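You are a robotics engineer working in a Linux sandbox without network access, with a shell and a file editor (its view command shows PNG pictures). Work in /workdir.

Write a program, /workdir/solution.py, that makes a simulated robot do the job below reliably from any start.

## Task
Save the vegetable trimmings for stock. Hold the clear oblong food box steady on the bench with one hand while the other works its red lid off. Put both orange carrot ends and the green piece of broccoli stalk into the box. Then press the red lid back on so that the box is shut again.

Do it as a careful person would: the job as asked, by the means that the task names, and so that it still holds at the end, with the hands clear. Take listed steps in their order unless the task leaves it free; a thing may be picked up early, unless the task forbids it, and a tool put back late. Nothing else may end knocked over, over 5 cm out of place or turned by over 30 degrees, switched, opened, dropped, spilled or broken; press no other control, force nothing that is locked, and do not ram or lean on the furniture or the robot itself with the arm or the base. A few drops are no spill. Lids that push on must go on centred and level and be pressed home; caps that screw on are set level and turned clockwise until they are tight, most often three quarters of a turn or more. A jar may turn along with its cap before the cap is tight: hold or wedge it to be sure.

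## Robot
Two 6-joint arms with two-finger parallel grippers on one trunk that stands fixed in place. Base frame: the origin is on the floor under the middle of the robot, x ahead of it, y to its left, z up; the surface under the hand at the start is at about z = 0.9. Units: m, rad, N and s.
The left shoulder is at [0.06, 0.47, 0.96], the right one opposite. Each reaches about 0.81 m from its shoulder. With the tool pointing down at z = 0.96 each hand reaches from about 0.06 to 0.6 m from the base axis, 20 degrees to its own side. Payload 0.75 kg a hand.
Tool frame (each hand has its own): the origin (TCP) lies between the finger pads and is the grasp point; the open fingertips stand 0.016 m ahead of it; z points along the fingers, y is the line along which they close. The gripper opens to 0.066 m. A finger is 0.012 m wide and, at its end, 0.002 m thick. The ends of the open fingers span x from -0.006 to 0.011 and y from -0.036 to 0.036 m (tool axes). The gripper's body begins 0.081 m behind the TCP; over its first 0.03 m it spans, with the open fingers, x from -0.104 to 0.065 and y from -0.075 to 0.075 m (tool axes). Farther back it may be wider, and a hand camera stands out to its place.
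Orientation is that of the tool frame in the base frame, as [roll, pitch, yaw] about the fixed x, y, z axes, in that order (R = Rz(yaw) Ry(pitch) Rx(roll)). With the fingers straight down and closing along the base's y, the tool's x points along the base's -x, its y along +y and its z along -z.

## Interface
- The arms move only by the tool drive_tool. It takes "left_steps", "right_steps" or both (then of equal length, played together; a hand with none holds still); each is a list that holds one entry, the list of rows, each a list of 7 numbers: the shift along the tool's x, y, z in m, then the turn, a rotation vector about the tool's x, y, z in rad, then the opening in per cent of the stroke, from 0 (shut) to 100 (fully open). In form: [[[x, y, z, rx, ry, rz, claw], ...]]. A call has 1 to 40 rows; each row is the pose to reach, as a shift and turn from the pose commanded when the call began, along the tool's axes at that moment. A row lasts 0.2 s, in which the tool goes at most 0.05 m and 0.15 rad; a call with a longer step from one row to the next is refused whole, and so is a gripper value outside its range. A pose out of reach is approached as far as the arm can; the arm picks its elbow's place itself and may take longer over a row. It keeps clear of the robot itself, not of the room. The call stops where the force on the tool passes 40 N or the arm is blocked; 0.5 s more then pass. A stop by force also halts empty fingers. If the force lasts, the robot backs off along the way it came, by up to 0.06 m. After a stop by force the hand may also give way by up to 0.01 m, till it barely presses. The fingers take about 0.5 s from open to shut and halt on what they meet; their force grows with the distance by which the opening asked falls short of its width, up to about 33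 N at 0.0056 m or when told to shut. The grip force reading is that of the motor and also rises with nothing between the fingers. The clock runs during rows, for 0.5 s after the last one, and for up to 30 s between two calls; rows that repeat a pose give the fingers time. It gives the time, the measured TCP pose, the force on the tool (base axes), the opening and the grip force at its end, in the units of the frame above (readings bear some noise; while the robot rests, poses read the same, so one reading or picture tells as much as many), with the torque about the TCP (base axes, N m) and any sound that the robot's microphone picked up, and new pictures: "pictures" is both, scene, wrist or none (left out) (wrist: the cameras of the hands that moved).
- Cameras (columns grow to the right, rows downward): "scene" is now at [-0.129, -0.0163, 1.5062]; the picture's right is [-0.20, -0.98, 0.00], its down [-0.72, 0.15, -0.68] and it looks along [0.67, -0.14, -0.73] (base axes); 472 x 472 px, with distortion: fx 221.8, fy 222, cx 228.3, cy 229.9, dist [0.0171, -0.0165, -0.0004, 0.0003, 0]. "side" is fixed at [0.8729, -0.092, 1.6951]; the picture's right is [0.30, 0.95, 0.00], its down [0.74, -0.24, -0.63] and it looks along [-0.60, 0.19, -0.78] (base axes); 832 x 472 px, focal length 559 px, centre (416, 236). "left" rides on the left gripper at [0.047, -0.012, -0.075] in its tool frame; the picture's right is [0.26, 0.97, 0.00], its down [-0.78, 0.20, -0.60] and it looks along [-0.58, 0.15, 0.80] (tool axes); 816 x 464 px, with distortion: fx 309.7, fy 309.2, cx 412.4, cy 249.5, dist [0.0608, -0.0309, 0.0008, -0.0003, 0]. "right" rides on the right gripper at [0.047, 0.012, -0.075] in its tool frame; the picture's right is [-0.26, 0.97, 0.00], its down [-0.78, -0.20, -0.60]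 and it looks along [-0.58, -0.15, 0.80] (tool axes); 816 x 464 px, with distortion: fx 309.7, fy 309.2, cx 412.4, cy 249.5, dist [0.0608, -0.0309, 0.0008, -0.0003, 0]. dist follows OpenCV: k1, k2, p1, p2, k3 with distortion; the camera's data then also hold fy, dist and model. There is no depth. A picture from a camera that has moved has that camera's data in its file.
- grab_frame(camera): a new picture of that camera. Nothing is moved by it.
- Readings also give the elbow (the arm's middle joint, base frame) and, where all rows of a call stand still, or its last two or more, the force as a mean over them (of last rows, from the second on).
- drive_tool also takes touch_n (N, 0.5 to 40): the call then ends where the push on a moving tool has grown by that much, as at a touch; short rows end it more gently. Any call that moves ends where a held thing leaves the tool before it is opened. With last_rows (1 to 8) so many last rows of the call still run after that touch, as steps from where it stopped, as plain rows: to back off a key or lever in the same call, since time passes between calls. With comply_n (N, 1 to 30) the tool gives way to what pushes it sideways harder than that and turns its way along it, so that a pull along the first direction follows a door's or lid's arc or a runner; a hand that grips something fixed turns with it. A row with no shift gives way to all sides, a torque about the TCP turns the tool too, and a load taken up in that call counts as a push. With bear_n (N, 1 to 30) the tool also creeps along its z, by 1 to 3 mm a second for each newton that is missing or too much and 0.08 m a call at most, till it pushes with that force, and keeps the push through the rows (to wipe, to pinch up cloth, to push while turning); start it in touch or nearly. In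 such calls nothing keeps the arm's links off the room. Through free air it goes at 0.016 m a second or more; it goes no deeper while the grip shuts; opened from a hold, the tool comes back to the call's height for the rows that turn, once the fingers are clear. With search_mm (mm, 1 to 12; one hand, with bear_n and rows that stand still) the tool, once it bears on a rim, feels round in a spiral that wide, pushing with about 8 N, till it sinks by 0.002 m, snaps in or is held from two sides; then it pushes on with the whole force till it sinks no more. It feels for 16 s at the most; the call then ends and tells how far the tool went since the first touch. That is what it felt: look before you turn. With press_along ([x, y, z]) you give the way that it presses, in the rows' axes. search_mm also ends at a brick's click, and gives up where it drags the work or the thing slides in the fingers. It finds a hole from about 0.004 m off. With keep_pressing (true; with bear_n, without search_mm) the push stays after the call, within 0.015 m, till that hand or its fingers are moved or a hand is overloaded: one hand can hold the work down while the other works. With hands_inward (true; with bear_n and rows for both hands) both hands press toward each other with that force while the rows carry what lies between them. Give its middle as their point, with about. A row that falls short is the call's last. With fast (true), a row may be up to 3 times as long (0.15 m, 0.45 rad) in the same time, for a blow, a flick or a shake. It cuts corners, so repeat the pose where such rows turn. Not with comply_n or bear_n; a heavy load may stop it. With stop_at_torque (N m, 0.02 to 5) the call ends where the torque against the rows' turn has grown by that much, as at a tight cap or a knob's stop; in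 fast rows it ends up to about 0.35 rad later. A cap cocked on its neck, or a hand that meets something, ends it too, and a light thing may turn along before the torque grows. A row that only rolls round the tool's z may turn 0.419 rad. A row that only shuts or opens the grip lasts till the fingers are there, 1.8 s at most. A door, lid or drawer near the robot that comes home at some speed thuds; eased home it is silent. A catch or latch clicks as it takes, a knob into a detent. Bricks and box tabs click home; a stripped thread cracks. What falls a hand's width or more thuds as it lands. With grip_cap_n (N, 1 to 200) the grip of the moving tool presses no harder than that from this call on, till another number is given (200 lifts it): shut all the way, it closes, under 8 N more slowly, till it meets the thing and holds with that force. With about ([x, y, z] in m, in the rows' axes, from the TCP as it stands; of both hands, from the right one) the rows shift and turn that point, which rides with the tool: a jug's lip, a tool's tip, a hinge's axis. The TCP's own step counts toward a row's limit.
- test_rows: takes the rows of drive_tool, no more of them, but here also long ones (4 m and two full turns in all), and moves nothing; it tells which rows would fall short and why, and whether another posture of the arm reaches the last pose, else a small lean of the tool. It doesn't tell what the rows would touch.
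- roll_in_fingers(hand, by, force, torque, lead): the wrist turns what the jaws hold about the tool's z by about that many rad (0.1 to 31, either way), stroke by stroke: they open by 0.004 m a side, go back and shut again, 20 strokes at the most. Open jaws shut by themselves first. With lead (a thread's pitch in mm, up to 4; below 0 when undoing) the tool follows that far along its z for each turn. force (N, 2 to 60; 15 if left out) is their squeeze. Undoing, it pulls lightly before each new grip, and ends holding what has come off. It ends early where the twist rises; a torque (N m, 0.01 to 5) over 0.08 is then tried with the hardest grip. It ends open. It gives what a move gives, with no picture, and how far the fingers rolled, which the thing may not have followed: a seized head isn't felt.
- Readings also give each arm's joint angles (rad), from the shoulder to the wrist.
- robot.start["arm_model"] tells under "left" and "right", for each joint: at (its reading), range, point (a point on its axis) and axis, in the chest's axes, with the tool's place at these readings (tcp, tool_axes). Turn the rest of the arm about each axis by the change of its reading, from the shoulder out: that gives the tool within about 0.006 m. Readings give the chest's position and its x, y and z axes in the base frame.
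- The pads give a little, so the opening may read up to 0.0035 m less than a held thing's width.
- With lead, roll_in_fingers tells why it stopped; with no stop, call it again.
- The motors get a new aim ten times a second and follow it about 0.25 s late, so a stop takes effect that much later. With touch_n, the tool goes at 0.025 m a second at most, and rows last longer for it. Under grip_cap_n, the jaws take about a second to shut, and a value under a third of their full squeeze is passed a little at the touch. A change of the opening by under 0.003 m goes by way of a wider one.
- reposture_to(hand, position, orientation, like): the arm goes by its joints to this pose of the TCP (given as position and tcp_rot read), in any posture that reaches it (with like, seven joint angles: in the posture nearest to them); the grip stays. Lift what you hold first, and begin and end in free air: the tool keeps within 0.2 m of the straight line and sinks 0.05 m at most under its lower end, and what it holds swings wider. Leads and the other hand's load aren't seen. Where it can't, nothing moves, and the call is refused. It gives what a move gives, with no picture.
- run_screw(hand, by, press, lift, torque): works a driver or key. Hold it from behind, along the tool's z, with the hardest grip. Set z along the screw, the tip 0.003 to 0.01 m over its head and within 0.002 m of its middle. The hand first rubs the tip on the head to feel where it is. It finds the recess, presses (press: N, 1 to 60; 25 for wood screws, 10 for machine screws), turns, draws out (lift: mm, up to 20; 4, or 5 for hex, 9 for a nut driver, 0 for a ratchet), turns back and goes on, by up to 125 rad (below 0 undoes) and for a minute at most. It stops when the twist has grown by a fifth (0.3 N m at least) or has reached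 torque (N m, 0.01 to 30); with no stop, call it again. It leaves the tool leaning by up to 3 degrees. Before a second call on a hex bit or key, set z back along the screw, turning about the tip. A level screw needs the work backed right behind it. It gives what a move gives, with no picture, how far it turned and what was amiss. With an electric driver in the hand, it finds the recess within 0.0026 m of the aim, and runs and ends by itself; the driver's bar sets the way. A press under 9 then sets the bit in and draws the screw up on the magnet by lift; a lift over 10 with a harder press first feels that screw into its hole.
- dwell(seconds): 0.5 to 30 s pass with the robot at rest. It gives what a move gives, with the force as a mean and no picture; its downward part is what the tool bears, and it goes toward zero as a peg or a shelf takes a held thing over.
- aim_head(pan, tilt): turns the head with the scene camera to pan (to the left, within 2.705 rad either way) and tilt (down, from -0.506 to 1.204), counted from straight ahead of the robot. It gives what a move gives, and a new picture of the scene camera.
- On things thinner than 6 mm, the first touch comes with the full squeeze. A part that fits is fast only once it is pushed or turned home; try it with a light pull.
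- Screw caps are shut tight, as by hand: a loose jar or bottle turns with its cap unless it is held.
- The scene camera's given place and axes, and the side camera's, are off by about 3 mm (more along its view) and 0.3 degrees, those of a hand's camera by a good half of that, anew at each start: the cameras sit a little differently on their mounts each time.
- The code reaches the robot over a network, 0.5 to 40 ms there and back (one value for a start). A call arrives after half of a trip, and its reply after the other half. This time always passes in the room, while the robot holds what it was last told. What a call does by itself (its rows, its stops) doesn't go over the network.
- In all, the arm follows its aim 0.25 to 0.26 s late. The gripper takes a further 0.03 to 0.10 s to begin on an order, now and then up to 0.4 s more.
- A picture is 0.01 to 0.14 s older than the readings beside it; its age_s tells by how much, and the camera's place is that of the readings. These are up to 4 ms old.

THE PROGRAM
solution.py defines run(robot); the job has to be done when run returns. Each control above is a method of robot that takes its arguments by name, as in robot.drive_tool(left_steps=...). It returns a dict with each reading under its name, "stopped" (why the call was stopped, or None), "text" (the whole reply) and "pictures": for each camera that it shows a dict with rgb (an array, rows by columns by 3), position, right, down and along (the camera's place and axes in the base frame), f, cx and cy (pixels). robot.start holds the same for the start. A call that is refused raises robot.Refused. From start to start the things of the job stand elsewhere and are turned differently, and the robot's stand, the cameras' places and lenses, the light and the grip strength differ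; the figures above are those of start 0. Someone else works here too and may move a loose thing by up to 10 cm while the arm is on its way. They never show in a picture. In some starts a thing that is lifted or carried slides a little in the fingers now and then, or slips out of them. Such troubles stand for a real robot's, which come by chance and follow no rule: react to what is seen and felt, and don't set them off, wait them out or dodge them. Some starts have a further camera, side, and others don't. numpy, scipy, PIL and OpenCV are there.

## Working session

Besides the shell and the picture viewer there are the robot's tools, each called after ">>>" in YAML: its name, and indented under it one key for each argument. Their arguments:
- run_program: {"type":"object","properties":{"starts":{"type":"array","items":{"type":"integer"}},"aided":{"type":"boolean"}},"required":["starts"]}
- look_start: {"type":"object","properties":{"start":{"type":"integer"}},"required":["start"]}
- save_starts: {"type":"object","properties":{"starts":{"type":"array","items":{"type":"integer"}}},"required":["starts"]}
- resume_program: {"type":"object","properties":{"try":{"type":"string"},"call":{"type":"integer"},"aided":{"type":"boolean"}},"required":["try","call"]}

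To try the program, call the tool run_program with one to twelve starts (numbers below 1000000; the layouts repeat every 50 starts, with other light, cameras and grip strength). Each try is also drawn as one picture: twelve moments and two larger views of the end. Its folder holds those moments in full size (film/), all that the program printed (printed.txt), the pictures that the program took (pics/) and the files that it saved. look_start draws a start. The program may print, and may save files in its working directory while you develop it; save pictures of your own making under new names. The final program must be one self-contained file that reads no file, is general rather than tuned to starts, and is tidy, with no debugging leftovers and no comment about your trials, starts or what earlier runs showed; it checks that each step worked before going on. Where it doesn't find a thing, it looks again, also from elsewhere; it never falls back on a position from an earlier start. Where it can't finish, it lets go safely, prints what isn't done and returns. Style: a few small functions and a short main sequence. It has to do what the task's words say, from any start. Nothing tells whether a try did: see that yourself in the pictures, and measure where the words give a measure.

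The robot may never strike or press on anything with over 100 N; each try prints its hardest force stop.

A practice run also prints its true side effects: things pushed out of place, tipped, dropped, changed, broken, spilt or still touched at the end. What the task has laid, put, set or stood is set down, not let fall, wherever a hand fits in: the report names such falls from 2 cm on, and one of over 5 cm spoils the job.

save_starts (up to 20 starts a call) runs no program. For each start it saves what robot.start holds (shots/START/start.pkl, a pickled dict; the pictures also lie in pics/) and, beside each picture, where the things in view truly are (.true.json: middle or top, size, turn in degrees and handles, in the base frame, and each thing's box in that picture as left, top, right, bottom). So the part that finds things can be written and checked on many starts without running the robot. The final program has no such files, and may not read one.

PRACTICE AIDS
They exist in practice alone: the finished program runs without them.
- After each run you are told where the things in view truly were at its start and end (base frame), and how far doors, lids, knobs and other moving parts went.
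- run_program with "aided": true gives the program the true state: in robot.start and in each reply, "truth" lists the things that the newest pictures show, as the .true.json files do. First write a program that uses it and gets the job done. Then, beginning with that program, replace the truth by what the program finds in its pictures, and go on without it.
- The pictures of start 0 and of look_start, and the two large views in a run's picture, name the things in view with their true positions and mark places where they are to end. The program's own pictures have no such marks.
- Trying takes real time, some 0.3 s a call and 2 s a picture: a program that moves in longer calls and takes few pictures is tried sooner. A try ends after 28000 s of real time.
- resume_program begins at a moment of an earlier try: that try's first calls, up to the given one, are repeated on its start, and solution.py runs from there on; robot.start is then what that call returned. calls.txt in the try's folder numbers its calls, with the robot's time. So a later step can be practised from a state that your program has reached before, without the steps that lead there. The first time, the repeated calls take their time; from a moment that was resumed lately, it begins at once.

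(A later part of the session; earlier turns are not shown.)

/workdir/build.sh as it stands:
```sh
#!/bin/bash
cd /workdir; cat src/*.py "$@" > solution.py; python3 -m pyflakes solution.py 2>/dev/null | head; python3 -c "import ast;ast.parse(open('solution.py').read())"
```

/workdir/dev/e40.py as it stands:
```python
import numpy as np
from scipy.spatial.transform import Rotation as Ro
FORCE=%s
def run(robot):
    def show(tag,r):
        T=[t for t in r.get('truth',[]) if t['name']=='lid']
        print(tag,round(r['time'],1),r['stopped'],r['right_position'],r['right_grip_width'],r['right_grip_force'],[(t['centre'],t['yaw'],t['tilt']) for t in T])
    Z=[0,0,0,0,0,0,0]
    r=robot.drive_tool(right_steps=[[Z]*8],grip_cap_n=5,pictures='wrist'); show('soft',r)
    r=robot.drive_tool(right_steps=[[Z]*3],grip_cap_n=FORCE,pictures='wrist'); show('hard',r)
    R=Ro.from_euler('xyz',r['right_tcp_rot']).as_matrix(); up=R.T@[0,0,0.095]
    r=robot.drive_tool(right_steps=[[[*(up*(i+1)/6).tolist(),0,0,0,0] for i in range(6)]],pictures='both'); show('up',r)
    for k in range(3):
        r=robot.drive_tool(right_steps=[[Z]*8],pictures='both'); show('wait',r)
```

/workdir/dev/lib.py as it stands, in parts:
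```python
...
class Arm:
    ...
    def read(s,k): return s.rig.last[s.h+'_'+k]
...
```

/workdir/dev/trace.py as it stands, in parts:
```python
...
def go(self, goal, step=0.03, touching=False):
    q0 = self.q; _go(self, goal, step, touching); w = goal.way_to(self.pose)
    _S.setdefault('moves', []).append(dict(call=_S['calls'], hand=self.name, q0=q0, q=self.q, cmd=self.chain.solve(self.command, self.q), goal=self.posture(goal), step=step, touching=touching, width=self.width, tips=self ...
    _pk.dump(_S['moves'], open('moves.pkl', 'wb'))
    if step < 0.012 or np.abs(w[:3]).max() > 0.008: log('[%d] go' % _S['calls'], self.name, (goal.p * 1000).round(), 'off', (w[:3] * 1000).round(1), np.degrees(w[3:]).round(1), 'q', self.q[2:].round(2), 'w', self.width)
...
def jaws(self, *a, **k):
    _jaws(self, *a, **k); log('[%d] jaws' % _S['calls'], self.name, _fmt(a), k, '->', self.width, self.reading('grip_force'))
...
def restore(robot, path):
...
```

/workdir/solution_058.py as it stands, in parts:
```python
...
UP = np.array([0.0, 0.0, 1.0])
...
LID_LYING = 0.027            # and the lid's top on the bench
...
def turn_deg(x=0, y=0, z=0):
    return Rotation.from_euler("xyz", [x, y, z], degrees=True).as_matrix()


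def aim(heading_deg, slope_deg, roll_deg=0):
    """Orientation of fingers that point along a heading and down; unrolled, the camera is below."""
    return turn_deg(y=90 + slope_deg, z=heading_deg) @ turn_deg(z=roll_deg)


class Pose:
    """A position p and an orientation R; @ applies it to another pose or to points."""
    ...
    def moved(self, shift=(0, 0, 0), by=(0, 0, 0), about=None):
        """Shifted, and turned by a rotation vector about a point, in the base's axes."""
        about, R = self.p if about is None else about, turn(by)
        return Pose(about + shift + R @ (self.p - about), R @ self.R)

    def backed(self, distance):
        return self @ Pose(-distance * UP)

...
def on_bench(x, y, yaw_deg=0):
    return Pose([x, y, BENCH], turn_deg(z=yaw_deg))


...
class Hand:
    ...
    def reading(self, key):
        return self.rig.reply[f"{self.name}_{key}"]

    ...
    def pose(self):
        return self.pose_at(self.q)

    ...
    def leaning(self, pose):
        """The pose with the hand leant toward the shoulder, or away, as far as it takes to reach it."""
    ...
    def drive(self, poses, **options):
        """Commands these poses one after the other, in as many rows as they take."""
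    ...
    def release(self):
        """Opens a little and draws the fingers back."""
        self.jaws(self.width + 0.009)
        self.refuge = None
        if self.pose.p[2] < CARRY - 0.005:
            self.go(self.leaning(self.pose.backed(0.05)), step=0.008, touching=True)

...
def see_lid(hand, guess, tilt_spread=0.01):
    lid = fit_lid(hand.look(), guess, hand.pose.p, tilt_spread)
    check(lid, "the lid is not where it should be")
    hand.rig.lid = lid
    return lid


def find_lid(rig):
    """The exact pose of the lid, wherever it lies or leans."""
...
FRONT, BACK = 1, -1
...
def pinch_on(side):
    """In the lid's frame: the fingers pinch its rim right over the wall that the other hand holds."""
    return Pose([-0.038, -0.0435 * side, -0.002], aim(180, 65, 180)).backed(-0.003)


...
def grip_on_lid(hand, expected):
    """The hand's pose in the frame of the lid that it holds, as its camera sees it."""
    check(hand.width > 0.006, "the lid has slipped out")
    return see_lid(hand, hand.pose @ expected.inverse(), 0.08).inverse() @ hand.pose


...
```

```bash
cd /workdir && cat src/b_shapes.py src/e_looking.py
```

```text
# ------------------------------------------------------------------------------------ shapes

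Colour = namedtuple("Colour", "hues_deg saturation chroma")     # the least saturation; chroma at its most vivid
Kind = namedtuple("Kind", "name colour half_sides radius points")
Thing = namedtuple("Thing", "kind pose")

CARROT = Kind("carrot end", Colour((12, 42), 0.25, 70), (.016, .016), .016,
              solid((.016, .016, .016, 0), (.015, .015, .015, .0115), (.006, .006, .006, .017)))
STALK = Kind("broccoli stalk", Colour((58, 110), 0.2, 33), (.0225, .011), .003,
             solid((.0197, .0082, .002, 0), (.0225, .011, .004, .003), (.0225, .011, .004, .015),
                   (.0197, .0082, .002, .018)))
LID = Kind("lid", Colour((-25, 11), 0.33, 50), (.085, .0493), .031,
           solid((.083, .047, .029, 0), (.085, .0493, .031, -.002), (.085, .0493, .031, -.017),
                 (.085, .025, .001, -LID_LYING)))
BOX = Kind("box", None, (.085, .0493), .02, solid((.071, .036, .018, 0), (.085, .0493, .031, LID_SHUT)))
TRIMMINGS = {CARROT.name: 2, STALK.name: 1}
BOX_RINGS = (.081, .045, .027, RIM), (.0755, .0395, .0215, RIM), (.069, .033, .017, .002)


def outside_by(local, half_sides, radius):
    """How far points lie outside a rounded rectangle, seen from above; below zero inside it."""
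    over = np.abs(local[..., :2]) - half_sides + radius
    return np.linalg.norm(np.maximum(over, 0), axis=-1) + np.minimum(over.max(-1), 0) - radius


def gap(things, points):
    """The least distance of the points from the upright prisms round the things."""
    gaps = [1.0]
    for kind, pose in things:
        local = pose.inverse() @ points
        over = local[..., 2] - kind.points[:, 2].max()
        gaps.append(np.maximum(outside_by(local, kind.half_sides, kind.radius), over).min())
    return min(gaps)


def wall_room(box, points):
    """How far the points that are lower than the box's rim stay from its sloping walls."""
    local = box.inverse() @ points
    local = local[local[:, 2] < RIM + 0.004]
    return (0.1 * local[:, 2] - outside_by(local, BOX_RINGS[2][:2], BOX_RINGS[2][2])).min()


def finger_corners(side, opening, depths):
    """A finger's four long edges at these depths behind its tip, in the hand's frame."""
    d = np.asarray(depths)[:, None]
    y = side * (opening / 2 + 0.0002)
    return [[x, y + side * out, 0] + d * [flare, side * spread, -1]
            for (x, flare), (out, spread) in product(((.0049, .205), (-.0048, -.361)), ((.003, .415), (0, .099)))]


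def hand_points(opening):
    """Points on the fingers, on the front of the gripper's body and on its cameras."""
    depths = np.linspace(0, 0.08, 17)
    fingers = [edge for side in (1, -1) for edge in finger_corners(side, opening, depths)]
    rail = list(product((-.035, .03), np.linspace(-.075, .075, 9), [-.097]))
    cameras = list(product(np.linspace(-.107, .062, 10), (-.03, -.01, .01, .03), (-.097, -.12)))
    return np.vstack(fingers + [rail, cameras])


def edge_arrays(edges):
    return np.array(edges, float).transpose(1, 0, 2)


def finger_edges(eye):
    """Like every edge model: points, tangents and outward ways of the outline seen from eye."""
    edges = []
    for side in (1, -1):
        near, _, _, far = finger_corners(side, STROKE, np.linspace(0.002, 0.03, 15))
        edges += [(p, near[1] - near[0], [1, 0, 0]) for p in near]
        edges += [(p, far[1] - far[0], [0, -side, 0]) for p in far]
        edges += [([x, side * 0.0332, 0], [1, 0, 0], [0, -side, 0]) for x in np.linspace(-.0032, .0033, 8)]
    return edge_arrays(edges)


def box_edges(eye):
    rings = [oblong(*ring, count=70) for ring in BOX_RINGS]
    return edge_arrays([(p, np.cross(UP, n), n) for points, normals in rings for p, n in zip(points, normals)])


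def tab_edges(eye, end):
    outer, inner, half = end * 0.0847, end * 0.0835, 0.0252
    x = outer if eye[2] > -0.026 else inner
    edges = [([x, y, -LID_LYING], [0, 1, 0], -UP) for y in np.linspace(-0.9, 0.9, 14) * half]
    return edges + [([inner if y * eye[1] > half else outer, y * half, z - LID_LYING], UP, [0, y, 0])
                    for y in (1, -1) for z in (.0015, .003, .0045, .006)]


def lid_edges(eye):
    skirt, bevel_down, bevel_in = 0.017, 0.0018, 0.0024
    ring, normals = oblong(*LID.half_sides, LID.radius)
    tangents, facing = np.cross(UP, normals), ((eye - ring) * normals).sum(1)
    side_seen, top_seen = facing > 0, eye[2] > 0
    bevel_seen = facing * bevel_down + (eye[2] + bevel_down) * bevel_in > 0
    hem, edges = side_seen & (eye[2] > -skirt), []
    if abs(eye[0]) > 0.088:
        end = np.sign(eye[0])
        hem &= (end * ring[:, 0] < 0.07) | (np.abs(ring[:, 1]) > 0.029)
        edges += tab_edges(eye, end)
    for i in np.flatnonzero(side_seen != np.roll(side_seen, 1)):
        p = ring[i] + (ring[i - 1] - ring[i]) * facing[i] / (facing[i] - facing[i - 1])
        edges += [(p - UP * share * skirt, UP, normals[i]) for share in (.25, .45, .65, .85)]
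    for points, seen in ((ring - UP * bevel_down, side_seen != bevel_seen),
                         (ring - normals * bevel_in, bevel_seen != top_seen)):
        edges += zip(points[seen], tangents[seen], normals[seen] + UP)
    return edge_arrays(edges + [(p - UP * skirt, t, -UP) for p, t in zip(ring[hem], tangents[hem])])


# ----------------------------------------------------------------------------------- looking

HEAD_TURNS = ((-0.2, 0.9), (0.3, 0.9), (-0.7, 0.9), (-0.2, 0.6))
LID_LOOKOUTS = {     # in the lid's frame
    "right": [Pose([0, -0.03, 0.12], aim(90, 85)), Pose([0, -0.05, 0.07], aim(90, 65)),
              Pose([0.1, 0, 0.06], aim(180, 60)), Pose([-0.03, 0, 0.1], aim(180, 90, 180)),
              Pose([-0.06, 0, 0.06], aim(180, 65, 180))],
    "left": [Pose([-0.16, 0, 0.09], aim(0, 58)), Pose([-0.14, -0.04, 0.07], aim(25, 52)),
             Pose([-0.14, 0.03, 0.06], aim(-20, 48))]}
BOX_LOOKOUT = Pose([0, -0.018, 0.115], aim(90, 88))
SEARCH_SHIFTS = ((0, 0, 0), (-0.05, -0.03, 0.05), (0.06, 0.05, 0.03), (-0.03, 0.13, 0.05), (0.06, -0.08, 0.03))


def spot_lid(rig, height=LID_SHUT, height_spread=0.001, tilt_spread=0.001):
    """Finds the lid roughly with the head's camera."""
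    last, within = (Pose(), 0.7) if rig.lid is None else (rig.lid, 0.3)
    for turned in (None, *HEAD_TURNS):
        if turned:
            rig.call("aim_head", pan=turned[0], tilt=turned[1])
        lid = nearest(find_things(rig.overview(), LID, BENCH + height, height_spread, tilt_spread), last, within)
        if lid:
            rig.lid = lid.pose
            return lid.pose
    raise Trouble("the lid is not to be seen")


def see_lid(hand, guess, tilt_spread=0.01):
    lid = fit_lid(hand.look(), guess, hand.pose.p, tilt_spread)
    check(lid, "the lid is not where it should be")
    hand.rig.lid = lid
    return lid


def find_lid(rig):
    """The exact pose of the lid, wherever it lies or leans."""
    guess = spot_lid(rig, (LID_SHUT + LID_LYING) / 2, 0.02, 0.3)
    for shift in SEARCH_SHIFTS:
        rig.right.travel((on_bench(*guess.p[:2], -90) @ Pose([0, 0, 0.15], aim(90, 88))).moved(shift))
        lid = fit_lid(rig.right.look(), guess, guess.p, 0.3)
        if lid:
            rig.lid = lid
            return lid
    raise Trouble("the lid is not to be seen from close by")


def find_box(rig):
    """Each hand looks at the lid from several sides, and learns from it where it truly is."""
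    lid = spot_lid(rig)
    rig.box = on_bench(*lid.p[:2], lid.yaw_deg)
    rig.home = rig.home or rig.box
    for hand in (rig.right, rig.left):
        sightings, miss = [], 0
        for lookout in LID_LOOKOUTS[hand.name]:
            hand.travel(lid @ lookout)
            view = hand.look()
            seen = fit_lid(view, lid, hand.pose.p, 0.06)
            if seen:
                sightings.append((hand.q, view.pose.inverse() @ seen))
                miss = hand.learn_errors(sightings, lid)
        check(len(sightings) >= len(LID_LOOKOUTS[hand.name]) - 1 and miss < 5, "the views of the lid do not agree")
        hand.rest()
    check(spot_lid(rig).distance(lid) < 0.005, "the box has been moved")


def see_box(rig):
    """Finds the box from above, open or shut, and gives the view."""
    hand = rig.right
    hand.rise()
    if not hand.refuge:
        hand.opening = STROKE
    for shift in SEARCH_SHIFTS:
        box = rig.box
        for _ in range(3):     # a new place counts once it has been seen again from right above
            hand.travel((box @ BOX_LOOKOUT).moved(shift))
            view = hand.look()
            seen = fit_lid(view, box.moved(LID_SHUT * UP), None, 0.01) if rig.shut else fit_box(view, box)
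            if not seen or seen.distance(rig.box) > 0.14:
                break
            last, box, shift = box, on_bench(*seen.p[:2], seen.yaw_deg), (0, 0, 0)
            if box.distance(last) < 0.012:
                rig.box = box
                return view
    raise Trouble("the box is not to be seen")


def slide_box(rig, place):
    """Takes the box by its front rim and slides it along the bench; gives a new view of it."""
    hand = rig.right
    pinch = Pose([0.03, -0.043, RIM + (0.002 if rig.shut else -0.009)], aim(180, 65, 180))
    hand.rise()
    hand.opening = 0.03
    hand.travel((rig.box @ pinch).backed(0.03))
    hand.go(hand.leaning(rig.box @ pinch), step=0.005, touching=True)
    hand.jaws(0, force=10, rows=7)
    check(0.002 < hand.width < 0.015, "the fingers have missed the box's rim")
    hand.go(place @ rig.box.inverse() @ hand.pose, step=0.005, touching=True)
    rig.box = place
    hand.release()
    view = see_box(rig)
    check(rig.box.distance(place) < 0.012, "the box has not followed")
    return view


def see_box_at_home(rig):
    """Finds the box, and slides it back if it has strayed."""
    rig.left.rest()
    view = see_box(rig)
    return slide_box(rig, rig.home) if rig.box.distance(rig.home) > 0.036 else view


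def trimmings_in(view, box):
    found = find_things(view, CARROT, BENCH) + find_things(view, STALK, BENCH)
    return best_first((-thing.pose.distance(box), thing) for thing in found if thing.pose.distance(box) < 0.42)


def add_missing(known, found):
    """Adds to known those of found that are new, up to the number that there is of each kind."""
    for thing in found:
        alike = [other for other in known if other.kind is thing.kind]
        if len(alike) < TRIMMINGS[thing.kind.name] and not nearest(alike, thing.pose, 0.025):
            known.append(thing)


Stock = namedtuple("Stock", "inside outside room_at")


def take_stock(rig):
    """Where all the trimmings are, and where the bench is free."""
    from_above = trimmings_in(see_box_at_home(rig), rig.box)
    overview = rig.overview()

    def in_box(thing):
        return not rig.shut and outside_by(rig.box.inverse() @ thing.pose.p, BOX.half_sides, BOX.radius) < -0.015

    known = []
    add_missing(known, filter(in_box, from_above))
    add_missing(known, trimmings_in(overview, rig.box) + from_above)
    for shift in SEARCH_SHIFTS[1:]:
        if len(known) < sum(TRIMMINGS.values()):
            rig.right.travel((rig.box @ BOX_LOOKOUT).moved(shift))
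            add_missing(known, trimmings_in(rig.right.look(), rig.box))
    inside, outside = list(filter(in_box, known)), [thing for thing in known if not in_box(thing)]
    check(len(outside) + max(len(inside), rig.stowed) >= sum(TRIMMINGS.values()), "a trimming is not to be seen")
    rig.stowed = sum(TRIMMINGS.values()) - len(outside)
    return Stock(inside, outside, bench_room(overview, rig.home))
```

```bash
cd /workdir && python3 t55.py; sed -n 1,60p src/a_geometry.py; ls runs | tail -30
```

```text
043_start150  shut off [ 1.1 -1.3  3.7] w 0.0116 0.0108 23.5 gz [np.float64(-1.5), np.float64(-0.4)] 
043_start158  shut off [ 0.4 -0.7  4.1] w 0.0117 0.0109 24.8 gz [] a move was stopped in row 4 (left hand): the held thing lef
043_start160  shut off [ 1.  -0.5  5. ] w 0.0173 0.0109 25.6 gz [np.float64(0.9), np.float64(1.4)] 
043_start176  shut off [ 1.5 -0.3  3.6] w 0.0116 0.0109 22.5 gz [np.float64(-1.2), np.float64(0.8)] 
043_start184  shut off [ 1.  -0.2  2.2] w 0.0118 0.0109 27.0 gz [] a move was stopped in row 1 (left hand): the held thing lef
043_start184  shut off [2.2 0.6 3.1] w 0.012 0.0109 26.5 gz [] a move was stopped in row 4 (left hand): the held thing lef
043_start184  loose off [0.3 0.7 0.6] w 0.0151 0.0112 26.8 gz [] the lid is not where it should be
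045_start201  shut off [ 0.5 -0.2  3.3] w 0.0115 0.0109 33.1 gz [np.float64(-1.1), np.float64(0.1)] 
045_start203  shut off [ 0.  -0.1  3.7] w 0.0146 0.0109 27.9 gz [np.float64(-0.2), np.float64(2.0)] 
045_start208  shut off [ 0.7 -1.1  4. ] w 0.0126 0.0109 30.5 gz [np.float64(0.4), np.float64(0.6)] 
045_start209  shut off [ 1.5 -1.9  4. ] w 0.0196 0.0108 23.1 gz [np.float64(-1.8), np.float64(-0.2)] 
045_start221  shut off [ 0.6 -0.4  4. ] w 0.0118 0.0107 33.1 gz [np.float64(-1.2), np.float64(-0.2)] 
045_start228  shut off [ 1.2 -0.9  3.7] w 0.0192 0.0109 32.8 gz [np.float64(-1.2), np.float64(0.2)] 
045_start230  shut off [ 1.3 -1.1  4.5] w 0.0186 0.0109 20.3 gz [np.float64(-1.6), np.float64(-0.3)] 
045_start232  shut off [ 0.6 -1.8  3.8] w 0.0192 0.0107 33.3 gz [np.float64(-0.4), np.float64(1.0)] 
046_start230  shut off [0.8 0.1 4.5] w 0.0198 0.0109 20.3 gz [np.float64(-1.0), np.float64(0.7)] 
046_start69   shut off [1.4 0.7 3.4] w 0.0198 0.0108 33.0 gz [np.float64(-2.3), np.float64(-1.2)] a move was stopped in row 6 (right hand): the held thing le
046_start72   shut off [ 0.2 -1.2  3.5] w 0.0171 0.0108 25.7 gz [np.float64(-1.3), np.float64(0.4)] 
049_start204  shut off [ 1.4 -0.7  3.4] w 0.0141 0.0108 30.0 gz [np.float64(1.1), np.float64(1.2)] 
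049_start226  shut off [ 2.  -0.1  3.6] w 0.0117 0.011 29.4 gz [np.float64(0.2), np.float64(0.6)] 
050_start204  shut off [ 0.3 -0.7  3.2] w 0.0116 0.0108 29.9 gz [np.float64(-0.5), np.float64(0.3)] 
050_start212  shut off [0.6 0.9 4.1] w 0.0115 0.0109 32.6 gz [np.float64(0.1), np.float64(0.4)] 
050_start214  shut off [ 1.  -0.1  3.6] w 0.0116 0.0108 28.0 gz [np.float64(-1.4), np.float64(0.2)] 
052_start215  loose off [0.3 2.4 0.8] w 0.0191 0.0113 21.4 gz [np.float64(-0.6), np.float64(-0.4)] 
055_start270  shut off [ 1.  -2.9  4.2] w 0.0147 0.0107 32.7 gz [np.float64(-2.0), np.float64(-0.3)] 
056_start270  shut off [ 0.  -1.8  4.2] w 0.0117 0.0107 33.2 gz [np.float64(-1.0), np.float64(0.1)] 
056_start270  loose off [0.4 0.7 1.3] w 0.019 0.0107 33.0 gz [np.float64(-1.4), np.float64(-0.3)] 
056_start301  shut off [ 1.  -0.9  4. ] w 0.0197 0.0108 31.0 gz [np.float64(1.0), np.float64(1.2)] 
056_start307  loose off [-0.1  1.2  1.1] w 0.0118 0.0111 32.9 gz [] the lid has slipped out
056_start310  shut off [ 1.3 -0.2  3.8] w 0.0119 0.0109 28.5 gz [np.float64(-1.2), np.float64(0.7)] 
056_start317  shut off [ 1.8 -2.6  3.9] w 0.0177 0.0109 33.1 gz [np.float64(-1.6), np.float64(2.6)] 
056_start318  shut off [ 1.4 -1.4  3.5] w 0.0196 0.0106 33.1 gz [np.float64(-0.7), np.float64(0.4)] a move was stopped in row 6 (right hand): the held thing le
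056_start318  loose off [1.1 0.2 0.4] w 0.0192 0.0106 33.1 gz [] a move was stopped in row 6 (right hand): the held thing le
056_start320  shut off [ 0.2 -0.5  4.2] w 0.0163 0.0108 30.6 gz [np.float64(-1.7), np.float64(-0.0)] 
057_start214  shut off [1.1 0.2 3.7] w 0.0116 0.0108 28.2 gz [np.float64(-1.2), np.float64(0.0)] 
057_start214  loose off [0.6 0.6 0.2] w 0.0116 0.0111 28.1 gz [np.float64(-1.3)] a move was stopped in row 2 (right hand): the held thing le
057_start270  shut off [0.1 0.1 3.8] w 0.0114 0.0108 29.6 gz [np.float64(-1.5), np.float64(0.0)] 
057_start352  loose off [ 0.8 -1.   1. ] w 0.0179 0.0108 28.5 gz [np.float64(-1.1), np.float64(-0.1)] 
057_start354  shut off [-0.1 -1.8  3.8] w 0.0114 0.0107 33.1 gz [np.float64(-0.7), np.float64(0.4)] 
057_start354  loose off [0.6 0.9 0.7] w 0.0192 0.0107 33.1 gz [np.float64(-0.4), np.float64(-0.2)] 
057_start355  shut off [ 0.3 -0.3  4.5] w 0.0115 0.0107 33.2 gz [np.float64(1.6), np.float64(-0.1)] 
057_start364  shut off [ 0.4 -2.5  3.5] w 0.0116 0.0106 32.8 gz [np.float64(-1.5), np.float64(0.3)] 
057_start369  loose off [0.9 0.2 0.8] w 0.012 0.011 28.5 gz [] the lid has slipped out
057_start370  shut off [ 2.8 -1.1  4.4] w 0.0194 0.0108 27.9 gz [np.float64(-1.5), np.float64(0.6)] 
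057_start374  loose off [1.5 1.  0.9] w 0.0196 0.0109 21.7 gz [np.float64(-0.7), np.float64(0.3)] 
shut 58 [[-2.8  -2.3  -1.5   0.16  1.6 ]
 [-2.1  -1.6  -0.2   0.92  2.6 ]]
loose 58 [[-5.2  -2.34 -1.3  -0.7  -0.4 ]
 [-5.1  -1.97 -1.15 -0.6   0.3 ]]
"""Opens the food box, puts the vegetable trimmings in and presses the lid back on.

Units are m, rad and N, or degrees where a name says so. A hand's pose is that of the point
between its fingertips. The box's frame has its origin on the bench under its middle, the lid's
in the middle of its top; x runs along them to the robot's right, y away from the robot.
"""
import re
from collections import namedtuple
from copy import copy
from itertools import product

import cv2
import numpy as np
from scipy.optimize import least_squares
from scipy.spatial.transform import Rotation

UP = np.array([0.0, 0.0, 1.0])
BENCH = 0.9
RIM = 0.061                  # heights over the bench: the open box's rim,
LID_SHUT = 0.068             # the lid's top on the box,
LID_LYING = 0.027            # and the lid's top on the bench
CARRY = BENCH + 0.105        # fingertips this high take a load over the box
STROKE = 0.066
TIP = np.array([0.0032, 0.0, 0.0166])    # the fingertips, seen from the TCP


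class Trouble(Exception):
    """A step has not worked; it can be begun again."""


def check(condition, trouble):
    if not condition:
        raise Trouble(trouble)


def first(choices, trouble):
    for choice in choices:
        return choice
    raise Trouble(trouble)


def best_first(rated):
    return [choice for _, choice in sorted(rated, key=lambda pair: -pair[0])]


# ---------------------------------------------------------------------------------- geometry

def turn(vector):
    return cv2.Rodrigues(np.asarray(vector, float))[0]


def turn_deg(x=0, y=0, z=0):
    return Rotation.from_euler("xyz", [x, y, z], degrees=True).as_matrix()


def aim(heading_deg, slope_deg, roll_deg=0):
    """Orientation of fingers that point along a heading and down; unrolled, the camera is below."""
    return turn_deg(y=90 + slope_deg, z=heading_deg) @ turn_deg(z=roll_deg)


056_start311
056_start313
056_start317
056_start318
056_start320
057_start214
057_start270
057_start352
057_start354
057_start355
057_start358
057_start362
057_start364
057_start365
057_start369
057_start370
057_start374
058_start35
058_start36
058_start37
058_start38
058_start39
058_start40
058_start41
058_start42
058_start43
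058_start44
058_start45
058_start46
059_start44
```

```bash
cd /workdir && cat dev/e25.py; grep -n -A22 '> pinch_lid' runs/057_start3*/log.txt | grep -A22 't28.9' | cut -c1-230 | head -60
```

```text
_park = park_lid
def park_lid(hand, spot, pinch):
    if _S.get('done'): return _park(hand, spot, pinch)
    _S['done'] = 1
    r = np.random.default_rng(int(abs(hand.pose.p[0]) * 1e6) % 9973); share = r.uniform(0.08, 0.75)
    for lift in (0.006, 0.014, 0.02): hand.go(hand.pose.moved(lift * UP), step=0.004, touching=True)
    hand.refuge = spot @ pinch
    way = spot.p - hand.rig.box.p
    hand.travel(hand.pose.moved(share * way * [1, 1, 0] + [r.uniform(-.015, .015), 0, 0]))
    log('DROP at share', round(share, 2))
    hand.jaws(hand.width + 0.003); hand.jaws(0)
    raise Trouble('injected slip')
def fill_box(rig): pass
runs/057_start352/log.txt:235:    > pinch_lid right, [-39.  -44.5  -6. ] y-173.1 t28.9, 0.03
runs/057_start352/log.txt-236-      [189] look right
runs/057_start352/log.txt-237-      = fit_lid [ 330.1 -492.6  927.9] y-91.1 t1.2 
runs/057_start352/log.txt-238-      [190] go right [ 277. -469.  958.] off [-0.6  1.4 -0.3] [ 0.1 -0.   0.6] q [2.44 0.48 1.23 0.86] w 0.0299
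runs/057_start352/log.txt-239-      [191] look right
runs/057_start352/log.txt-240-      = fit_lid [ 330.1 -492.6  928.2] y-91.0 t0.6 
runs/057_start352/log.txt-241-      [192] go right [ 282. -460.  938.] off [1.7 1.9 0.4] [ 0.  -0.1 -0. ] q [2.49 0.51 1.12 0.86] w 0.0299
runs/057_start352/log.txt-242-      [193] look right
runs/057_start352/log.txt-243-      = fit_lid [ 330.  -491.9  928.4] y-91.1 t0.8 
runs/057_start352/log.txt-244-      [194] go right [ 286. -452.  922.] off [ 0.8 -1.   1. ] [ 0.4 -0.1 -0.2] q [2.54 0.54 1.04 0.84] w 0.0299
runs/057_start352/log.txt-245-      [195] jaws right 0 {'force': 5, 'rows': 8} -> 0.0179 2.9
runs/057_start352/log.txt-246-      [196] jaws right 0 {} -> 0.0108 28.5
runs/057_start352/log.txt-247-       [198] TRUE foo [ 311 -259  930] y-91 t0 | car [ 307 -222  912] y-30 t0 | bro [ 308 -260  913] y179 t0 | car [ 306 -295  912] y176 t0 | lid [ 328 -488 1008] y-91 t17
runs/057_start352/log.txt-248-    [198] look right
runs/057_start352/log.txt-249-    = fit_lid [ 327.1 -490.5 1018.4] y-91.2 t16.6 
runs/057_start352/log.txt-250-    = grip_on_lid [-38.3 -43.4  -1.1] y-179.6 t24.9 
runs/057_start352/log.txt-251-       [200] TRUE foo [ 311 -259  930] y-91 t0 | car [ 307 -222  912] y-30 t0 | bro [ 308 -260  913] y179 t0 | car [ 306 -295  912] y176 t0 | lid [ 304 -251 1004] y-91 t8
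runs/057_start352/log.txt-252-    = trimmings_in  
runs/057_start352/log.txt-253-       [201] TRUE foo [ 311 -259  930] y-91 t0 | car [ 307 -222  912] y-30 t0 | bro [ 308 -260  913] y179 t0 | car [ 306 -295  912] y176 t0 | lid [ 304 -250 1004] y-91 t8
runs/057_start352/log.txt-254-    [201] look right
runs/057_start352/log.txt-255-    = fit_lid [ 306.  -251.7 1013.9] y-91.1 t8.0 
runs/057_start352/log.txt-256-    = grip_on_lid [-37.9 -43.4  -0.1] y-179.7 t25.2 
runs/057_start352/log.txt-257-    [202] go right [ 260. -212.  997.] off [0.5 1.3 0.2] [-0.2  0.3 -0.3] q [2.03 0.22 1.12 2.27] w 0.0108
--
runs/057_start354/log.txt:245:    > pinch_lid right, [-39.  -44.5  -6. ] y-173.1 t28.9, 0.03
runs/057_start354/log.txt-246-      [200] look right
runs/057_start354/log.txt-247-      = fit_lid [ 373.5 -345.   927.6] y-90.8 t1.2 
runs/057_start354/log.txt-248-      [201] go right [ 321. -322.  958.] off [0.3 1.2 0.2] [ 0.4 -0.1  0.2] q [2.35 0.51 0.88 1.54] w 0.03
runs/057_start354/log.txt-249-      [202] look right
runs/057_start354/log.txt-250-      = fit_lid [ 373.4 -345.2  927.7] y-90.8 t0.2 
runs/057_start354/log.txt-251-      [203] go right [ 325. -313.  938.] off [-0.2  0.8 -0.2] [-0.1 -0.1  0.2] q [2.39 0.53 0.78 1.52] w 0.03
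runs/057_start354/log.txt-252-      [204] look right
runs/057_start354/log.txt-253-      = fit_lid [ 373.3 -345.4  928. ] y-90.7 t0.1 
runs/057_start354/log.txt-254-      [205] go right [ 329. -306.  922.] off [0.6 0.9 0.7] [ 0.1 -0.1  0.1] q [2.4  0.56 0.7  1.5 ] w 0.03
runs/057_start354/log.txt-255-      [206] jaws right 0 {'force': 5, 'rows': 8} -> 0.0192 4.2
runs/057_start354/log.txt-256-      [207] jaws right 0 {} -> 0.0107 33.1
runs/057_start354/log.txt-257-       [209] TRUE foo [ 356 -123  930] y-91 t0 | car [ 345 -161  912] y119 t0 | bro [ 348 -121  913] y-1 t0 | car [341 -87 912] y-134 t0 | lid [ 375 -348 1007] y-91 t15
runs/057_start354/log.txt-258-    [209] look right
runs/057_start354/log.txt-259-    = fit_lid [ 371.1 -345.4 1016.3] y-91.3 t15.3 
runs/057_start354/log.txt-260-    = grip_on_lid [-38.9 -43.3  -0.4] y-179.8 t25.1 
runs/057_start354/log.txt-261-       [211] TRUE foo [ 356 -123  930] y-91 t0 | car [ 345 -161  912] y119 t0 | bro [ 348 -121  913] y-1 t0 | car [341 -87 912] y-134 t0 | lid [ 345 -112 1003] y-91 t8
runs/057_start354/log.txt-262-    = trimmings_in  
runs/057_start354/log.txt-263-    [212] look right
runs/057_start354/log.txt-264-    = fit_lid [ 344.1 -107.9 1013.1] y-90.4 t7.1 
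runs/057_start354/log.txt-265-    = grip_on_lid [-39.2 -43.1  -0.2] y-179.8 t24.7 
runs/057_start354/log.txt-266-    [213] go right [303. -70. 997.] off [ 1.8  0.8 -1.3] [-0.  -0.2 -0.1] q [1.54 0.22 1.16 2.49] w 0.0107
runs/057_start354/log.txt-267-    [214] go right [303. -70. 985.] off [-0.   0.1 -0.2] [ 0.1  0.1 -0.1] q [1.58 0.23 1.12 2.48] w 0.0107
--
runs/057_start355/log.txt:235:    > pinch_lid right, [-39.  -44.5  -6. ] y-173.1 t28.9, 0.03
runs/057_start355/log.txt-236-      [190] look right
runs/057_start355/log.txt-237-      = fit_lid [ 325.3 -423.6  925.9] y-90.0 t1.7 
runs/057_start355/log.txt-238-      [191] go right [ 272. -401.  956.] off [-0.1  0.3  0.2] [-0.   0.3 -0. ] q [2.47 0.54 1.14 1.23] w 0.03
runs/057_start355/log.txt-239-      [192] look right
runs/057_start355/log.txt-240-      = fit_lid [ 325.  -423.4  926.6] y-89.9 t1.1 
runs/057_start355/log.txt-241-      [193] go right [ 276. -392.  937.] off [ 0.7 -0.2  0.2] [ 0.2 -0.2  0.3] q [2.52 0.57 1.03 1.19] w 0.03
runs/057_start355/log.txt-242-      [194] look right
runs/057_start355/log.txt-243-      = fit_lid [ 324.9 -423.1  926.6] y-89.9 t0.9 
runs/057_start355/log.txt-244-      [195] go right [ 280. -384.  920.] off [1.2 1.1 1.8] [-0.  -0.6 -0.2] q [2.57 0.58 0.91 1.22] w 0.03
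runs/057_start355/log.txt-245-      [196] jaws right 0 {'force': 5, 'rows': 8} -> 0.0113 7.1
runs/057_start355/log.txt-246-      [197] jaws right 0 {} -> 0.0107 33.5
```

```bash
cd /workdir && cat > t56.py <<'E'
import re,sys,glob,numpy as np
R=[]
for run in sorted(glob.glob('runs/04[3-9]_*')+glob.glob('runs/05*')):
    if not glob.glob(run+'/log.txt'): continue
    L=open(run+'/log.txt').read().split('\n')
    for i,l in enumerate(L):
        if '> pinch_lid' not in l: continue
        kind='loose' if 't28.9' in l else 'shut'
        j=next((k for k in range(i+1,len(L)) if 'jaws right 0 {}' in L[k] or 'TROUBLE' in L[k]),None)
        if j is None or 'TROUBLE' in L[j]: continue
        off=np.array(re.search(r'off \[([^]]*)\]',L[j-2]).group(1).split(),float) if 'off' in L[j-2] else np.full(3,np.nan)
        w1=float(L[j-1].split()[-2]) if 'jaws' in L[j-1] else np.nan; w2,f2=map(float,L[j].split()[-2:])
        e=next((k for k in range(j+1,len(L)) if 'jaws right' in L[k] or 'TROUBLE' in L[k]),len(L)-1)
        g=[np.array(re.search(r'\[([^]]*)\]',x).group(1).split(),float)[2] for x in L[j:e] if '= grip_on_lid' in x]
        t=[re.search(r'lid \[[^]]*\] y-?\d+ t(\d+)',x) for x in L[j:e] if 'TRUE' in x]
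        t=[int(m.group(1)) for m in t if m]
        bad=L[e].strip()[11:70] if 'TROUBLE' in L[e] else ''
        if kind=='loose': R.append((f2,run[5:].ljust(13),off,w1,w2,[float(x) for x in g],t[:1],bad))
for r in sorted(R,key=lambda r:r[0]): print(*r)
E
python3 t56.py; sed 's/%s/12/' dev/e40.py > solution.py
```

```text
20.8 053_start215  [0.1 0.1 1. ] 0.0193 0.0115 [-0.8, -1.2] [7] 
21.2 045_start213  [0.1 0.1 0.7] 0.0192 0.0115 [-1.1, -1.4] [10] 
21.4 052_start215  [0.3 2.4 0.8] 0.0191 0.0113 [-0.6, -0.4] [10] 
21.7 057_start374  [1.5 1.  0.9] 0.0196 0.0109 [-0.7, 0.3] [16] 
22.4 045_start209  [2.2 1.  1. ] 0.0202 0.0112 [-1.1, -1.6] [11] 
24.2 045_start211  [-0.   2.   0.3] 0.0115 0.0109 [-2.7, -1.8] [17] 
24.9 057_start358  [0.1 0.  0.8] 0.0119 0.0112 [-1.1, -1.1] [14] 
25.6 043_start158  [ 0.4  1.9 -0. ] 0.0121 0.0113 [-4.3, -2.3] [11] 
26.3 049_start214  [ 1.9 -0.4 -0.5] 0.0124 0.0116 [-2.1, -1.3] [15] 
26.8 043_start184  [0.3 0.7 0.6] 0.0151 0.0112 [] [20] the lid is not where it should be
27.0 043_start184  [ 0.9 -0.8  0.7] 0.0176 0.0115 [-5.2, -5.1] [16] 
27.5 055_start256  [0.8 0.6 0.5] 0.0148 0.0108 [-1.3, -0.9] [13] 
27.7 049_start214  [0.7 1.4 1.1] 0.0119 0.0108 [-2.1, -1.9] [15] 
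27.8 050_start214  [0.9 1.3 1.3] 0.0146 0.0108 [-2.0, -0.8] [18] 
27.8 057_start214  [-0.4 -0.4 -0.3] 0.0116 0.0108 [-1.6, -1.2] [15] 
27.9 056_start310  [1.  1.3 1.2] 0.0119 0.0112 [-1.2, -1.1] [13] 
28.0 057_start370  [1.2 1.5 1.6] 0.0196 0.0108 [-1.2, -1.0] [15] 
28.1 049_start214  [0.1 1.2 0.8] 0.0116 0.0108 [-1.9, -1.9] [15] 
28.1 057_start214  [0.6 0.6 0.2] 0.0116 0.0111 [-1.3] [12] a move was stopped in row 2 (right hand): the held thing le
28.5 057_start352  [ 0.8 -1.   1. ] 0.0179 0.0108 [-1.1, -0.1] [17] 
28.5 057_start369  [0.9 0.2 0.8] 0.012 0.011 [] [] the lid has slipped out
29.6 045_start203  [ 1.2 -0.4  0.4] 0.0199 0.0112 [-0.7, -0.9] [10] 
29.6 057_start369  [1.1 0.1 1.7] 0.0196 0.011 [-1.5, -1.1] [13] 
29.7 049_start226  [1.2 1.  0.9] 0.0193 0.0108 [-1.2, -0.9] [15] 
29.8 050_start204  [0.9 0.1 0.8] 0.0195 0.0106 [-1.9, -1.6] [15] 
30.1 056_start256  [0.4 0.  0.2] 0.0198 0.011 [-1.3, -1.2] [10] 
30.1 056_start317  [0.2 0.5 0.8] 0.0143 0.0109 [-1.9, -1.9] [14] 
30.3 056_start306  [0.3 0.9 0.7] 0.0195 0.0112 [-0.7, -0.6] [10] 
30.4 045_start228  [0.3 0.7 1. ] 0.0155 0.0109 [-1.1, -0.9] [14] 
30.6 056_start311  [-0.6 -0.6  1. ] 0.0117 0.0109 [-1.7, -1.4] [14] 
30.8 056_start301  [-1.1  0.3  0.7] 0.012 0.011 [-1.1, -1.1] [11] 
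31.4 045_start201  [ 0.4 -0.2  0.9] 0.0123 0.0112 [-1.1, -1.1] [11] 
32.6 049_start222  [ 1.2 -0.4  0.7] 0.0202 0.0108 [-1.5, -1.3] [12] 
32.7 056_start307  [1.3 1.2 0.6] 0.0192 0.0107 [-1.2, -1.0] [14] 
32.8 056_start318  [0.6 0.  0.5] 0.0158 0.0108 [-1.6, -1.4] [13] 
32.8 057_start364  [ 0.   0.6 -0. ] 0.0114 0.0108 [-2.1, -2.0] [14] 
32.9 045_start207  [ 2.9 -0.1  1. ] 0.0205 0.011 [-2.0, -2.3] [12] 
32.9 045_start234  [1.8 0.2 0.6] 0.0205 0.0111 [-1.2, -1.2] [13] 
32.9 056_start270  [ 1.3 -0.4  1.1] 0.0144 0.0107 [-2.2, -1.3] [18] 
32.9 056_start307  [-0.1  1.2  1.1] 0.0118 0.0111 [] [] the lid has slipped out
32.9 057_start362  [-0.7  0.4  0.3] 0.0187 0.0105 [-1.5, -0.7] [14] 
33.0 045_start221  [-0.3  0.   1.4] 0.0118 0.0111 [-0.8, -1.1] [10] 
33.0 056_start270  [0.4 0.7 1.3] 0.019 0.0107 [-1.4, -0.3] [15] 
33.0 056_start320  [0.2 0.8 0.6] 0.0192 0.0111 [-0.7, -0.9] [10] 
33.1 045_start232  [ 1.6 -0.2  0.3] 0.0195 0.0112 [-0.8, -1.1] [8] 
33.1 056_start270  [ 0.8 -0.2  2. ] 0.0116 0.0108 [-1.5, -1.8] [17] 
33.1 056_start270  [-0.3  0.1  1. ] 0.0117 0.0111 [-3.8, -3.1] [25] 
33.1 056_start270  [-0.2  1.   3. ] 0.0123 0.0116 [-1.0, -0.8] [13] 
33.1 056_start313  [0.8 0.1 0.3] 0.0201 0.0109 [-1.2, -0.7] [12] 
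33.1 056_start318  [1.1 0.2 0.4] 0.0192 0.0106 [] [] a move was stopped in row 6 (right hand): the held thing le
33.1 057_start354  [0.6 0.9 0.7] 0.0192 0.0107 [-0.4, -0.2] [15] 
33.2 050_start212  [ 0.6 -0.4  1.4] 0.014 0.0109 [-2.4, -0.8] [16] 
33.2 055_start270  [0.2 0.8 1.6] 0.0117 0.0107 [-2.1, -1.6] [16] 
33.2 056_start309  [-0.4  0.1  0.8] 0.0118 0.0107 [-1.6, -1.3] [16] 
33.3 057_start365  [ 1.1 -0.1  0.8] 0.02 0.0113 [-1.1, -0.9] [12] 
33.4 045_start208  [0.8 1.5 0.8] 0.019 0.0109 [-0.6, -1.7] [10] 
33.5 057_start270  [0.1 0.2 2.2] 0.0195 0.0107 [-0.8, -0.6] [15] 
33.5 057_start355  [1.2 1.1 1.8] 0.0113 0.0107 [-3.8, -3.0] [20] 
```

>>> resume_program:
  try: "runs/058_start44"
  call: 173
  aided: true

```text
start 44: the program ran to its end; ended at 262 s after 6 calls; force stops 0; side effects: food box/cap is still touched; picture: runs/060_start44/film.png
truly, at the start (base frame, m): food box middle [0.36, -0.198, 0.93], turned -90.0 degrees; carrot end middle [0.445, -0.138, 0.908], turned 27.0 degrees; broccoli stalk middle [0.504, -0.062, 0.909], turned 47.0 degrees; carrot end middle [0.404, 0.058, 0.908], turned -16.0 degrees; lid middle [0.36, -0.198, 0.959], turned -90.0 degrees; worn scouring pad middle [0.6, 0.45, 0.905]; coffee mug middle [0.58, -0.488, 0.947], turned 110.0 degrees; sponge middle [0.585, 0.242, 0.916]
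truly, at the end (base frame, m): food box middle [0.362, -0.203, 0.93], turned -91.0 degrees; carrot end middle [0.359, -0.167, 0.912], turned 11.0 degrees; broccoli stalk middle [0.351, -0.204, 0.913], turned -1.0 degrees; carrot end middle [0.345, -0.238, 0.912], turned -79.0 degrees; lid middle [0.377, -0.432, 1.0], turned -88.0 degrees; coffee mug middle [0.58, -0.488, 0.947], turned 110.0 degrees; saucepan middle [0.697, -0.433, 0.949], turned 115.0 degrees; worn scouring pad middle [0.6, 0.45, 0.905]; saucepan lid middle [0.732, -0.508, 1.015], turned 115.0 degrees; sponge middle [0.585, 0.242, 0.916]
soft 252.6 None [0.332, -0.402, 0.9335] 0.0197 5.0 [([0.374, -0.434, 0.924], -90.0, 15)]
hard 253.7 None [0.3308, -0.4021, 0.9329] 0.0162 10.5 [([0.374, -0.434, 0.924], -90.0, 15)]
up 255.4 None [0.3288, -0.4028, 1.0134] 0.0119 11.5 [([0.376, -0.432, 0.997], -88.0, 4)]
wait 257.6 None [0.329, -0.4028, 1.0155] 0.0116 11.4 [([0.376, -0.432, 0.999], -88.0, 4)]
wait 259.7 None [0.3292, -0.4032, 1.0161] 0.0116 10.8 [([0.377, -0.432, 1.0], -88.0, 4)]
wait 261.9 None [0.3294, -0.403, 1.0165] 0.0116 11.4 [([0.377, -0.432, 1.0], -88.0, 4)]
```

```bash
cd /workdir
ls runs/056_start318 runs/057_start369 runs/056_start307 runs/057_start354 | grep -E 'state|runs'
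cat > dev/e41.py <<'E'

STATE = '%STATE'
VARIANTS = %VARIANTS
ROUNDS = %ROUNDS
def describe(grip):
    tips = [grip @ np.array([sx * 0.0048, sy * 0.0055, 0]) for sy in (1, -1) for sx in (1, -1)]
    pairs = sorted([(np.mean([t[1] for t in tips[i:i + 2]]), min(t[2] for t in tips[i:i + 2])) for i in (0, 2)])
    y = grip.R[:, 1] * np.sign(grip.R[1, 1])
    return 'out %.1f in %.1f rel %.1f x %.1f' % (pairs[0][1] * 1000, pairs[1][1] * 1000, np.degrees(np.arcsin(y[2])), grip.p[0] * 1000)
def true_tilt(rig):
    T = [t for t in rig.reply.get('truth') or [] if t['name'] == 'lid']
    return T[0]['tilt'] if T else None
def run(robot):
    rig = restore(robot, STATE); hand = rig.right
    r = np.random.default_rng(%SEED)
    lid = find_lid(rig); spot = on_bench(*lid.p[:2], -90).moved(LID_LYING * UP)
    for k in range(ROUNDS):
        dy, dz, dr = r.uniform(-1.5, 1.5), r.uniform(-1.5, 1.5), r.uniform(-2, 2)
        for name, (roll, slope, y, z, force) in VARIANTS.items():
            pinch = Pose([-0.039, (y + dy) / 1000, (z + dz) / 1000], turn_deg(x=roll + dr) @ aim(180, slope, 180))
            line = '%s d %.1f %.1f %.1f |' % (name, dy, dz, dr)
            try:
                hand.opening = 0.03
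                hand.go(hand.leaning((rig.lid @ pinch).backed(0.04)))
                for distance in (0.018, 0):
                    lid = see_lid(hand, rig.lid, 0.03)
                    hand.go(hand.leaning((lid @ pinch).backed(distance)), step=0.008 if distance else 0.004, touching=not distance)
                line += ' off %s' % ((hand.pose.p - (lid @ pinch).p) * 1000).round(1)
                hand.jaws(0, force=5, rows=8); line += ' w %.1f' % (hand.width * 1000)
                hand.jaws(0, force=force); line += ' %.1f f %.0f' % (hand.width * 1000, hand.reading('grip_force'))
                hand.go(hand.pose.moved(0.035 * UP), step=0.015)
                line += ' w %.1f' % (hand.width * 1000)
                grip = grip_on_lid(hand, pinch_on(FRONT)); line += ' | ' + describe(grip)
                up = spot.moved(0.03 * UP) @ grip
                hand.go(up); hand.go(up.moved([0.03, 0, 0.01])); hand.go(up)
                grip = grip_on_lid(hand, grip); line += ' | ' + describe(grip) + ' w %.1f' % (hand.width * 1000)
                hand.go((spot @ grip).moved(-0.001 * UP), step=0.004, touching=True)
                rig.lid = spot; hand.release()
            except Trouble as e:
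                line += ' FAIL %s' % e
                print(line); line = ''
                hand.drive([hand.command] * 5); hand.release()
                try: lid = find_lid(rig)
                except Trouble as e: print('lost', e); return
                if abs(lid.R[2, 2]) < 0.9: print('lost, tilted'); return
            if line: print(line)
E
cat > x41.sh <<'E'
#!/bin/bash
# x41.sh run seed rounds variants
cd /workdir; S=$(ls $PWD/runs/$1/state_shut_box_*.pkl | head -1); echo $S
sed "s#%STATE#$S#; s#%SEED#$2#; s#%ROUNDS#$3#; s#%VARIANTS#$4#" dev/e41.py > /tmp/e41.py; ./build.sh dev/trace.py /tmp/e41.py
E
chmod +x x41.sh; ./x41.sh 056_start318 1 4 "dict(base=(15,65,-44.5,-6,200), b16=(15,65,-44.5,-6,16), r25=(25,65,-48,-11,200), r25f=(25,65,-48,-11,18))"; cat runs/056_start318/calls.txt | sed -n 175,200p
```

```text
runs/056_start307:
state_fill_box_64.pkl
state_find_box_0.pkl
state_open_box_22.pkl
state_shut_box_180.pkl
runs/056_start318:
state_fill_box_97.pkl
state_find_box_0.pkl
state_open_box_21.pkl
state_shut_box_183.pkl
runs/057_start354:
state_fill_box_64.pkl
state_find_box_0.pkl
state_open_box_21.pkl
state_shut_box_190.pkl
runs/057_start369:
state_fill_box_63.pkl
state_find_box_0.pkl
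state_open_box_21.pkl
state_shut_box_151.pkl
/workdir/runs/056_start318/state_shut_box_183.pkl
175 256.8 s drive_tool
176 258.3 s drive_tool
177 259.6 s drive_tool
178 261.6 s drive_tool
179 262.7 s drive_tool
180 263.7 s drive_tool
181 263.8 s grab_frame
182 266.8 s drive_tool
183 266.8 s grab_frame
184 266.9 s grab_frame
185 268.5 s drive_tool
186 268.5 s grab_frame
187 271.0 s drive_tool
188 271.0 s grab_frame
189 273.9 s drive_tool
190 273.9 s grab_frame
191 278.6 s drive_tool
192 279.3 s drive_tool
193 279.3 s grab_frame
194 281.1 s drive_tool
195 281.1 s grab_frame
196 282.4 s drive_tool
197 282.5 s grab_frame
198 284.2 s drive_tool
199 291.2 s drive_tool
200 292.3 s drive_tool
```

>>> resume_program:
  try: "runs/056_start318"
  call: 183
  aided: true

```text
start 318: the program crashed; ended at 286 s after 12 calls; force stops 0; side effects: none; picture: runs/061_start318/film.png
truly, at the start (base frame, m): food box middle [0.31, -0.182, 0.93], turned -90.0 degrees; carrot end middle [0.439, -0.155, 0.908], turned 133.0 degrees; broccoli stalk middle [0.309, -0.019, 0.909], turned 1.0 degrees; carrot end middle [0.399, -0.06, 0.908], turned 103.0 degrees; lid middle [0.31, -0.182, 0.959], turned -90.0 degrees; worn scouring pad middle [0.55, 0.45, 0.905]; sponge middle [0.535, 0.258, 0.916]; coffee mug middle [0.53, -0.472, 0.947], turned 110.0 degrees
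truly, at the end (base frame, m): food box middle [0.31, -0.188, 0.93], turned -89.0 degrees; carrot end middle [0.305, -0.152, 0.912], turned 88.0 degrees; broccoli stalk middle [0.302, -0.187, 0.913], turned 1.0 degrees; carrot end middle [0.306, -0.224, 0.912], turned 44.0 degrees; lid middle [0.315, -0.417, 0.918], turned -83.0 degrees; coffee mug middle [0.53, -0.472, 0.947], turned 110.0 degrees; worn scouring pad middle [0.55, 0.45, 0.905]; saucepan middle [0.647, -0.418, 0.949], turned 115.0 degrees; sponge middle [0.535, 0.258, 0.916]; saucepan lid middle [0.682, -0.493, 1.015], turned 115.0 degrees
truly, parts that move: dial turns from 0 (shut) to 355 (open) degrees: 0 at the start, 0 to 0 on the way, 0 at the end; top drawer slides from 0 (shut) to 420 (open) mm: 0 at the start, 0 to 0 on the way, 0 at the end; middle drawer slides from 0 (shut) to 420 (open) mm: 0 at the start, 0 to 0 on the way, 0 at the end; left cupboard door turns from 0 (shut) to 95 (open) degrees: 0 at the start, 0 to 0 on the way, 0 at the end
base d 0.0 1.4 -1.4 | off [0.4 0.3 0.4] w 19.2 11.1 f 34 w 0.0 FAIL the lid has slipped out
Traceback (most recent call last):
  File "solution.py", line 1375, in run
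    grip = grip_on_lid(hand, pinch_on(FRONT)); line += ' | ' + describe(grip)
  File "solution.py", line 1275, in g
    try: r = f(*a, **k)
             ~^^^^^^^^^
  File "solution.py", line 1116, in grip_on_lid
    check(hand.width > 0.006, "the lid has slipped out")
    ~~~~~^^^^^^^^^^^^^^^^^^^^^^^^^^^^^^^^^^^^^^^^^^^^^^^
  File "solution.py", line 33, in check
    raise Trouble(trouble)
<run_path>.Trouble: the lid has slipped out

During handling of the above exception, another exception occurred:

Traceback (most recent call last):
  File "solution.py", line 1384, in run
    hand.drive([hand.command] * 5); hand.release()
    ~~~~~~~~~~^^^^^^^^^^^^^^^^^^^^
  File "solution.py", line 615, in drive
    check(not stopped, f"a move was {stopped}")
    ~~~~~^^^^^^^^^^^^^^^^^^^^^^^^^^^^^^^^^^^^^^
  File "solution.py", line 33, in check
    raise Trouble(trouble)
<run_path>.Trouble: a move was stopped in row 3 (right hand): the held thing left the tool; the commanded pose is now the measured one
```

```bash
cd /workdir && python3 - <<'E'
s=open('dev/e41.py').read()
s=s.replace("""                hand.drive([hand.command] * 5); hand.release()
""","""                try: hand.drive([hand.command] * 5)
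                except Trouble: pass
                hand.release()
""")
open('dev/e41.py','w').write(s)
E
./x41.sh 056_start318 1 4 "dict(b16=(15,65,-44.5,-6,16), r25=(25,65,-48,-11,200), r25f=(25,65,-48,-11,18), r20=(20,65,-46,-9,200))"
```

```text
/workdir/runs/056_start318/state_shut_box_183.pkl
```

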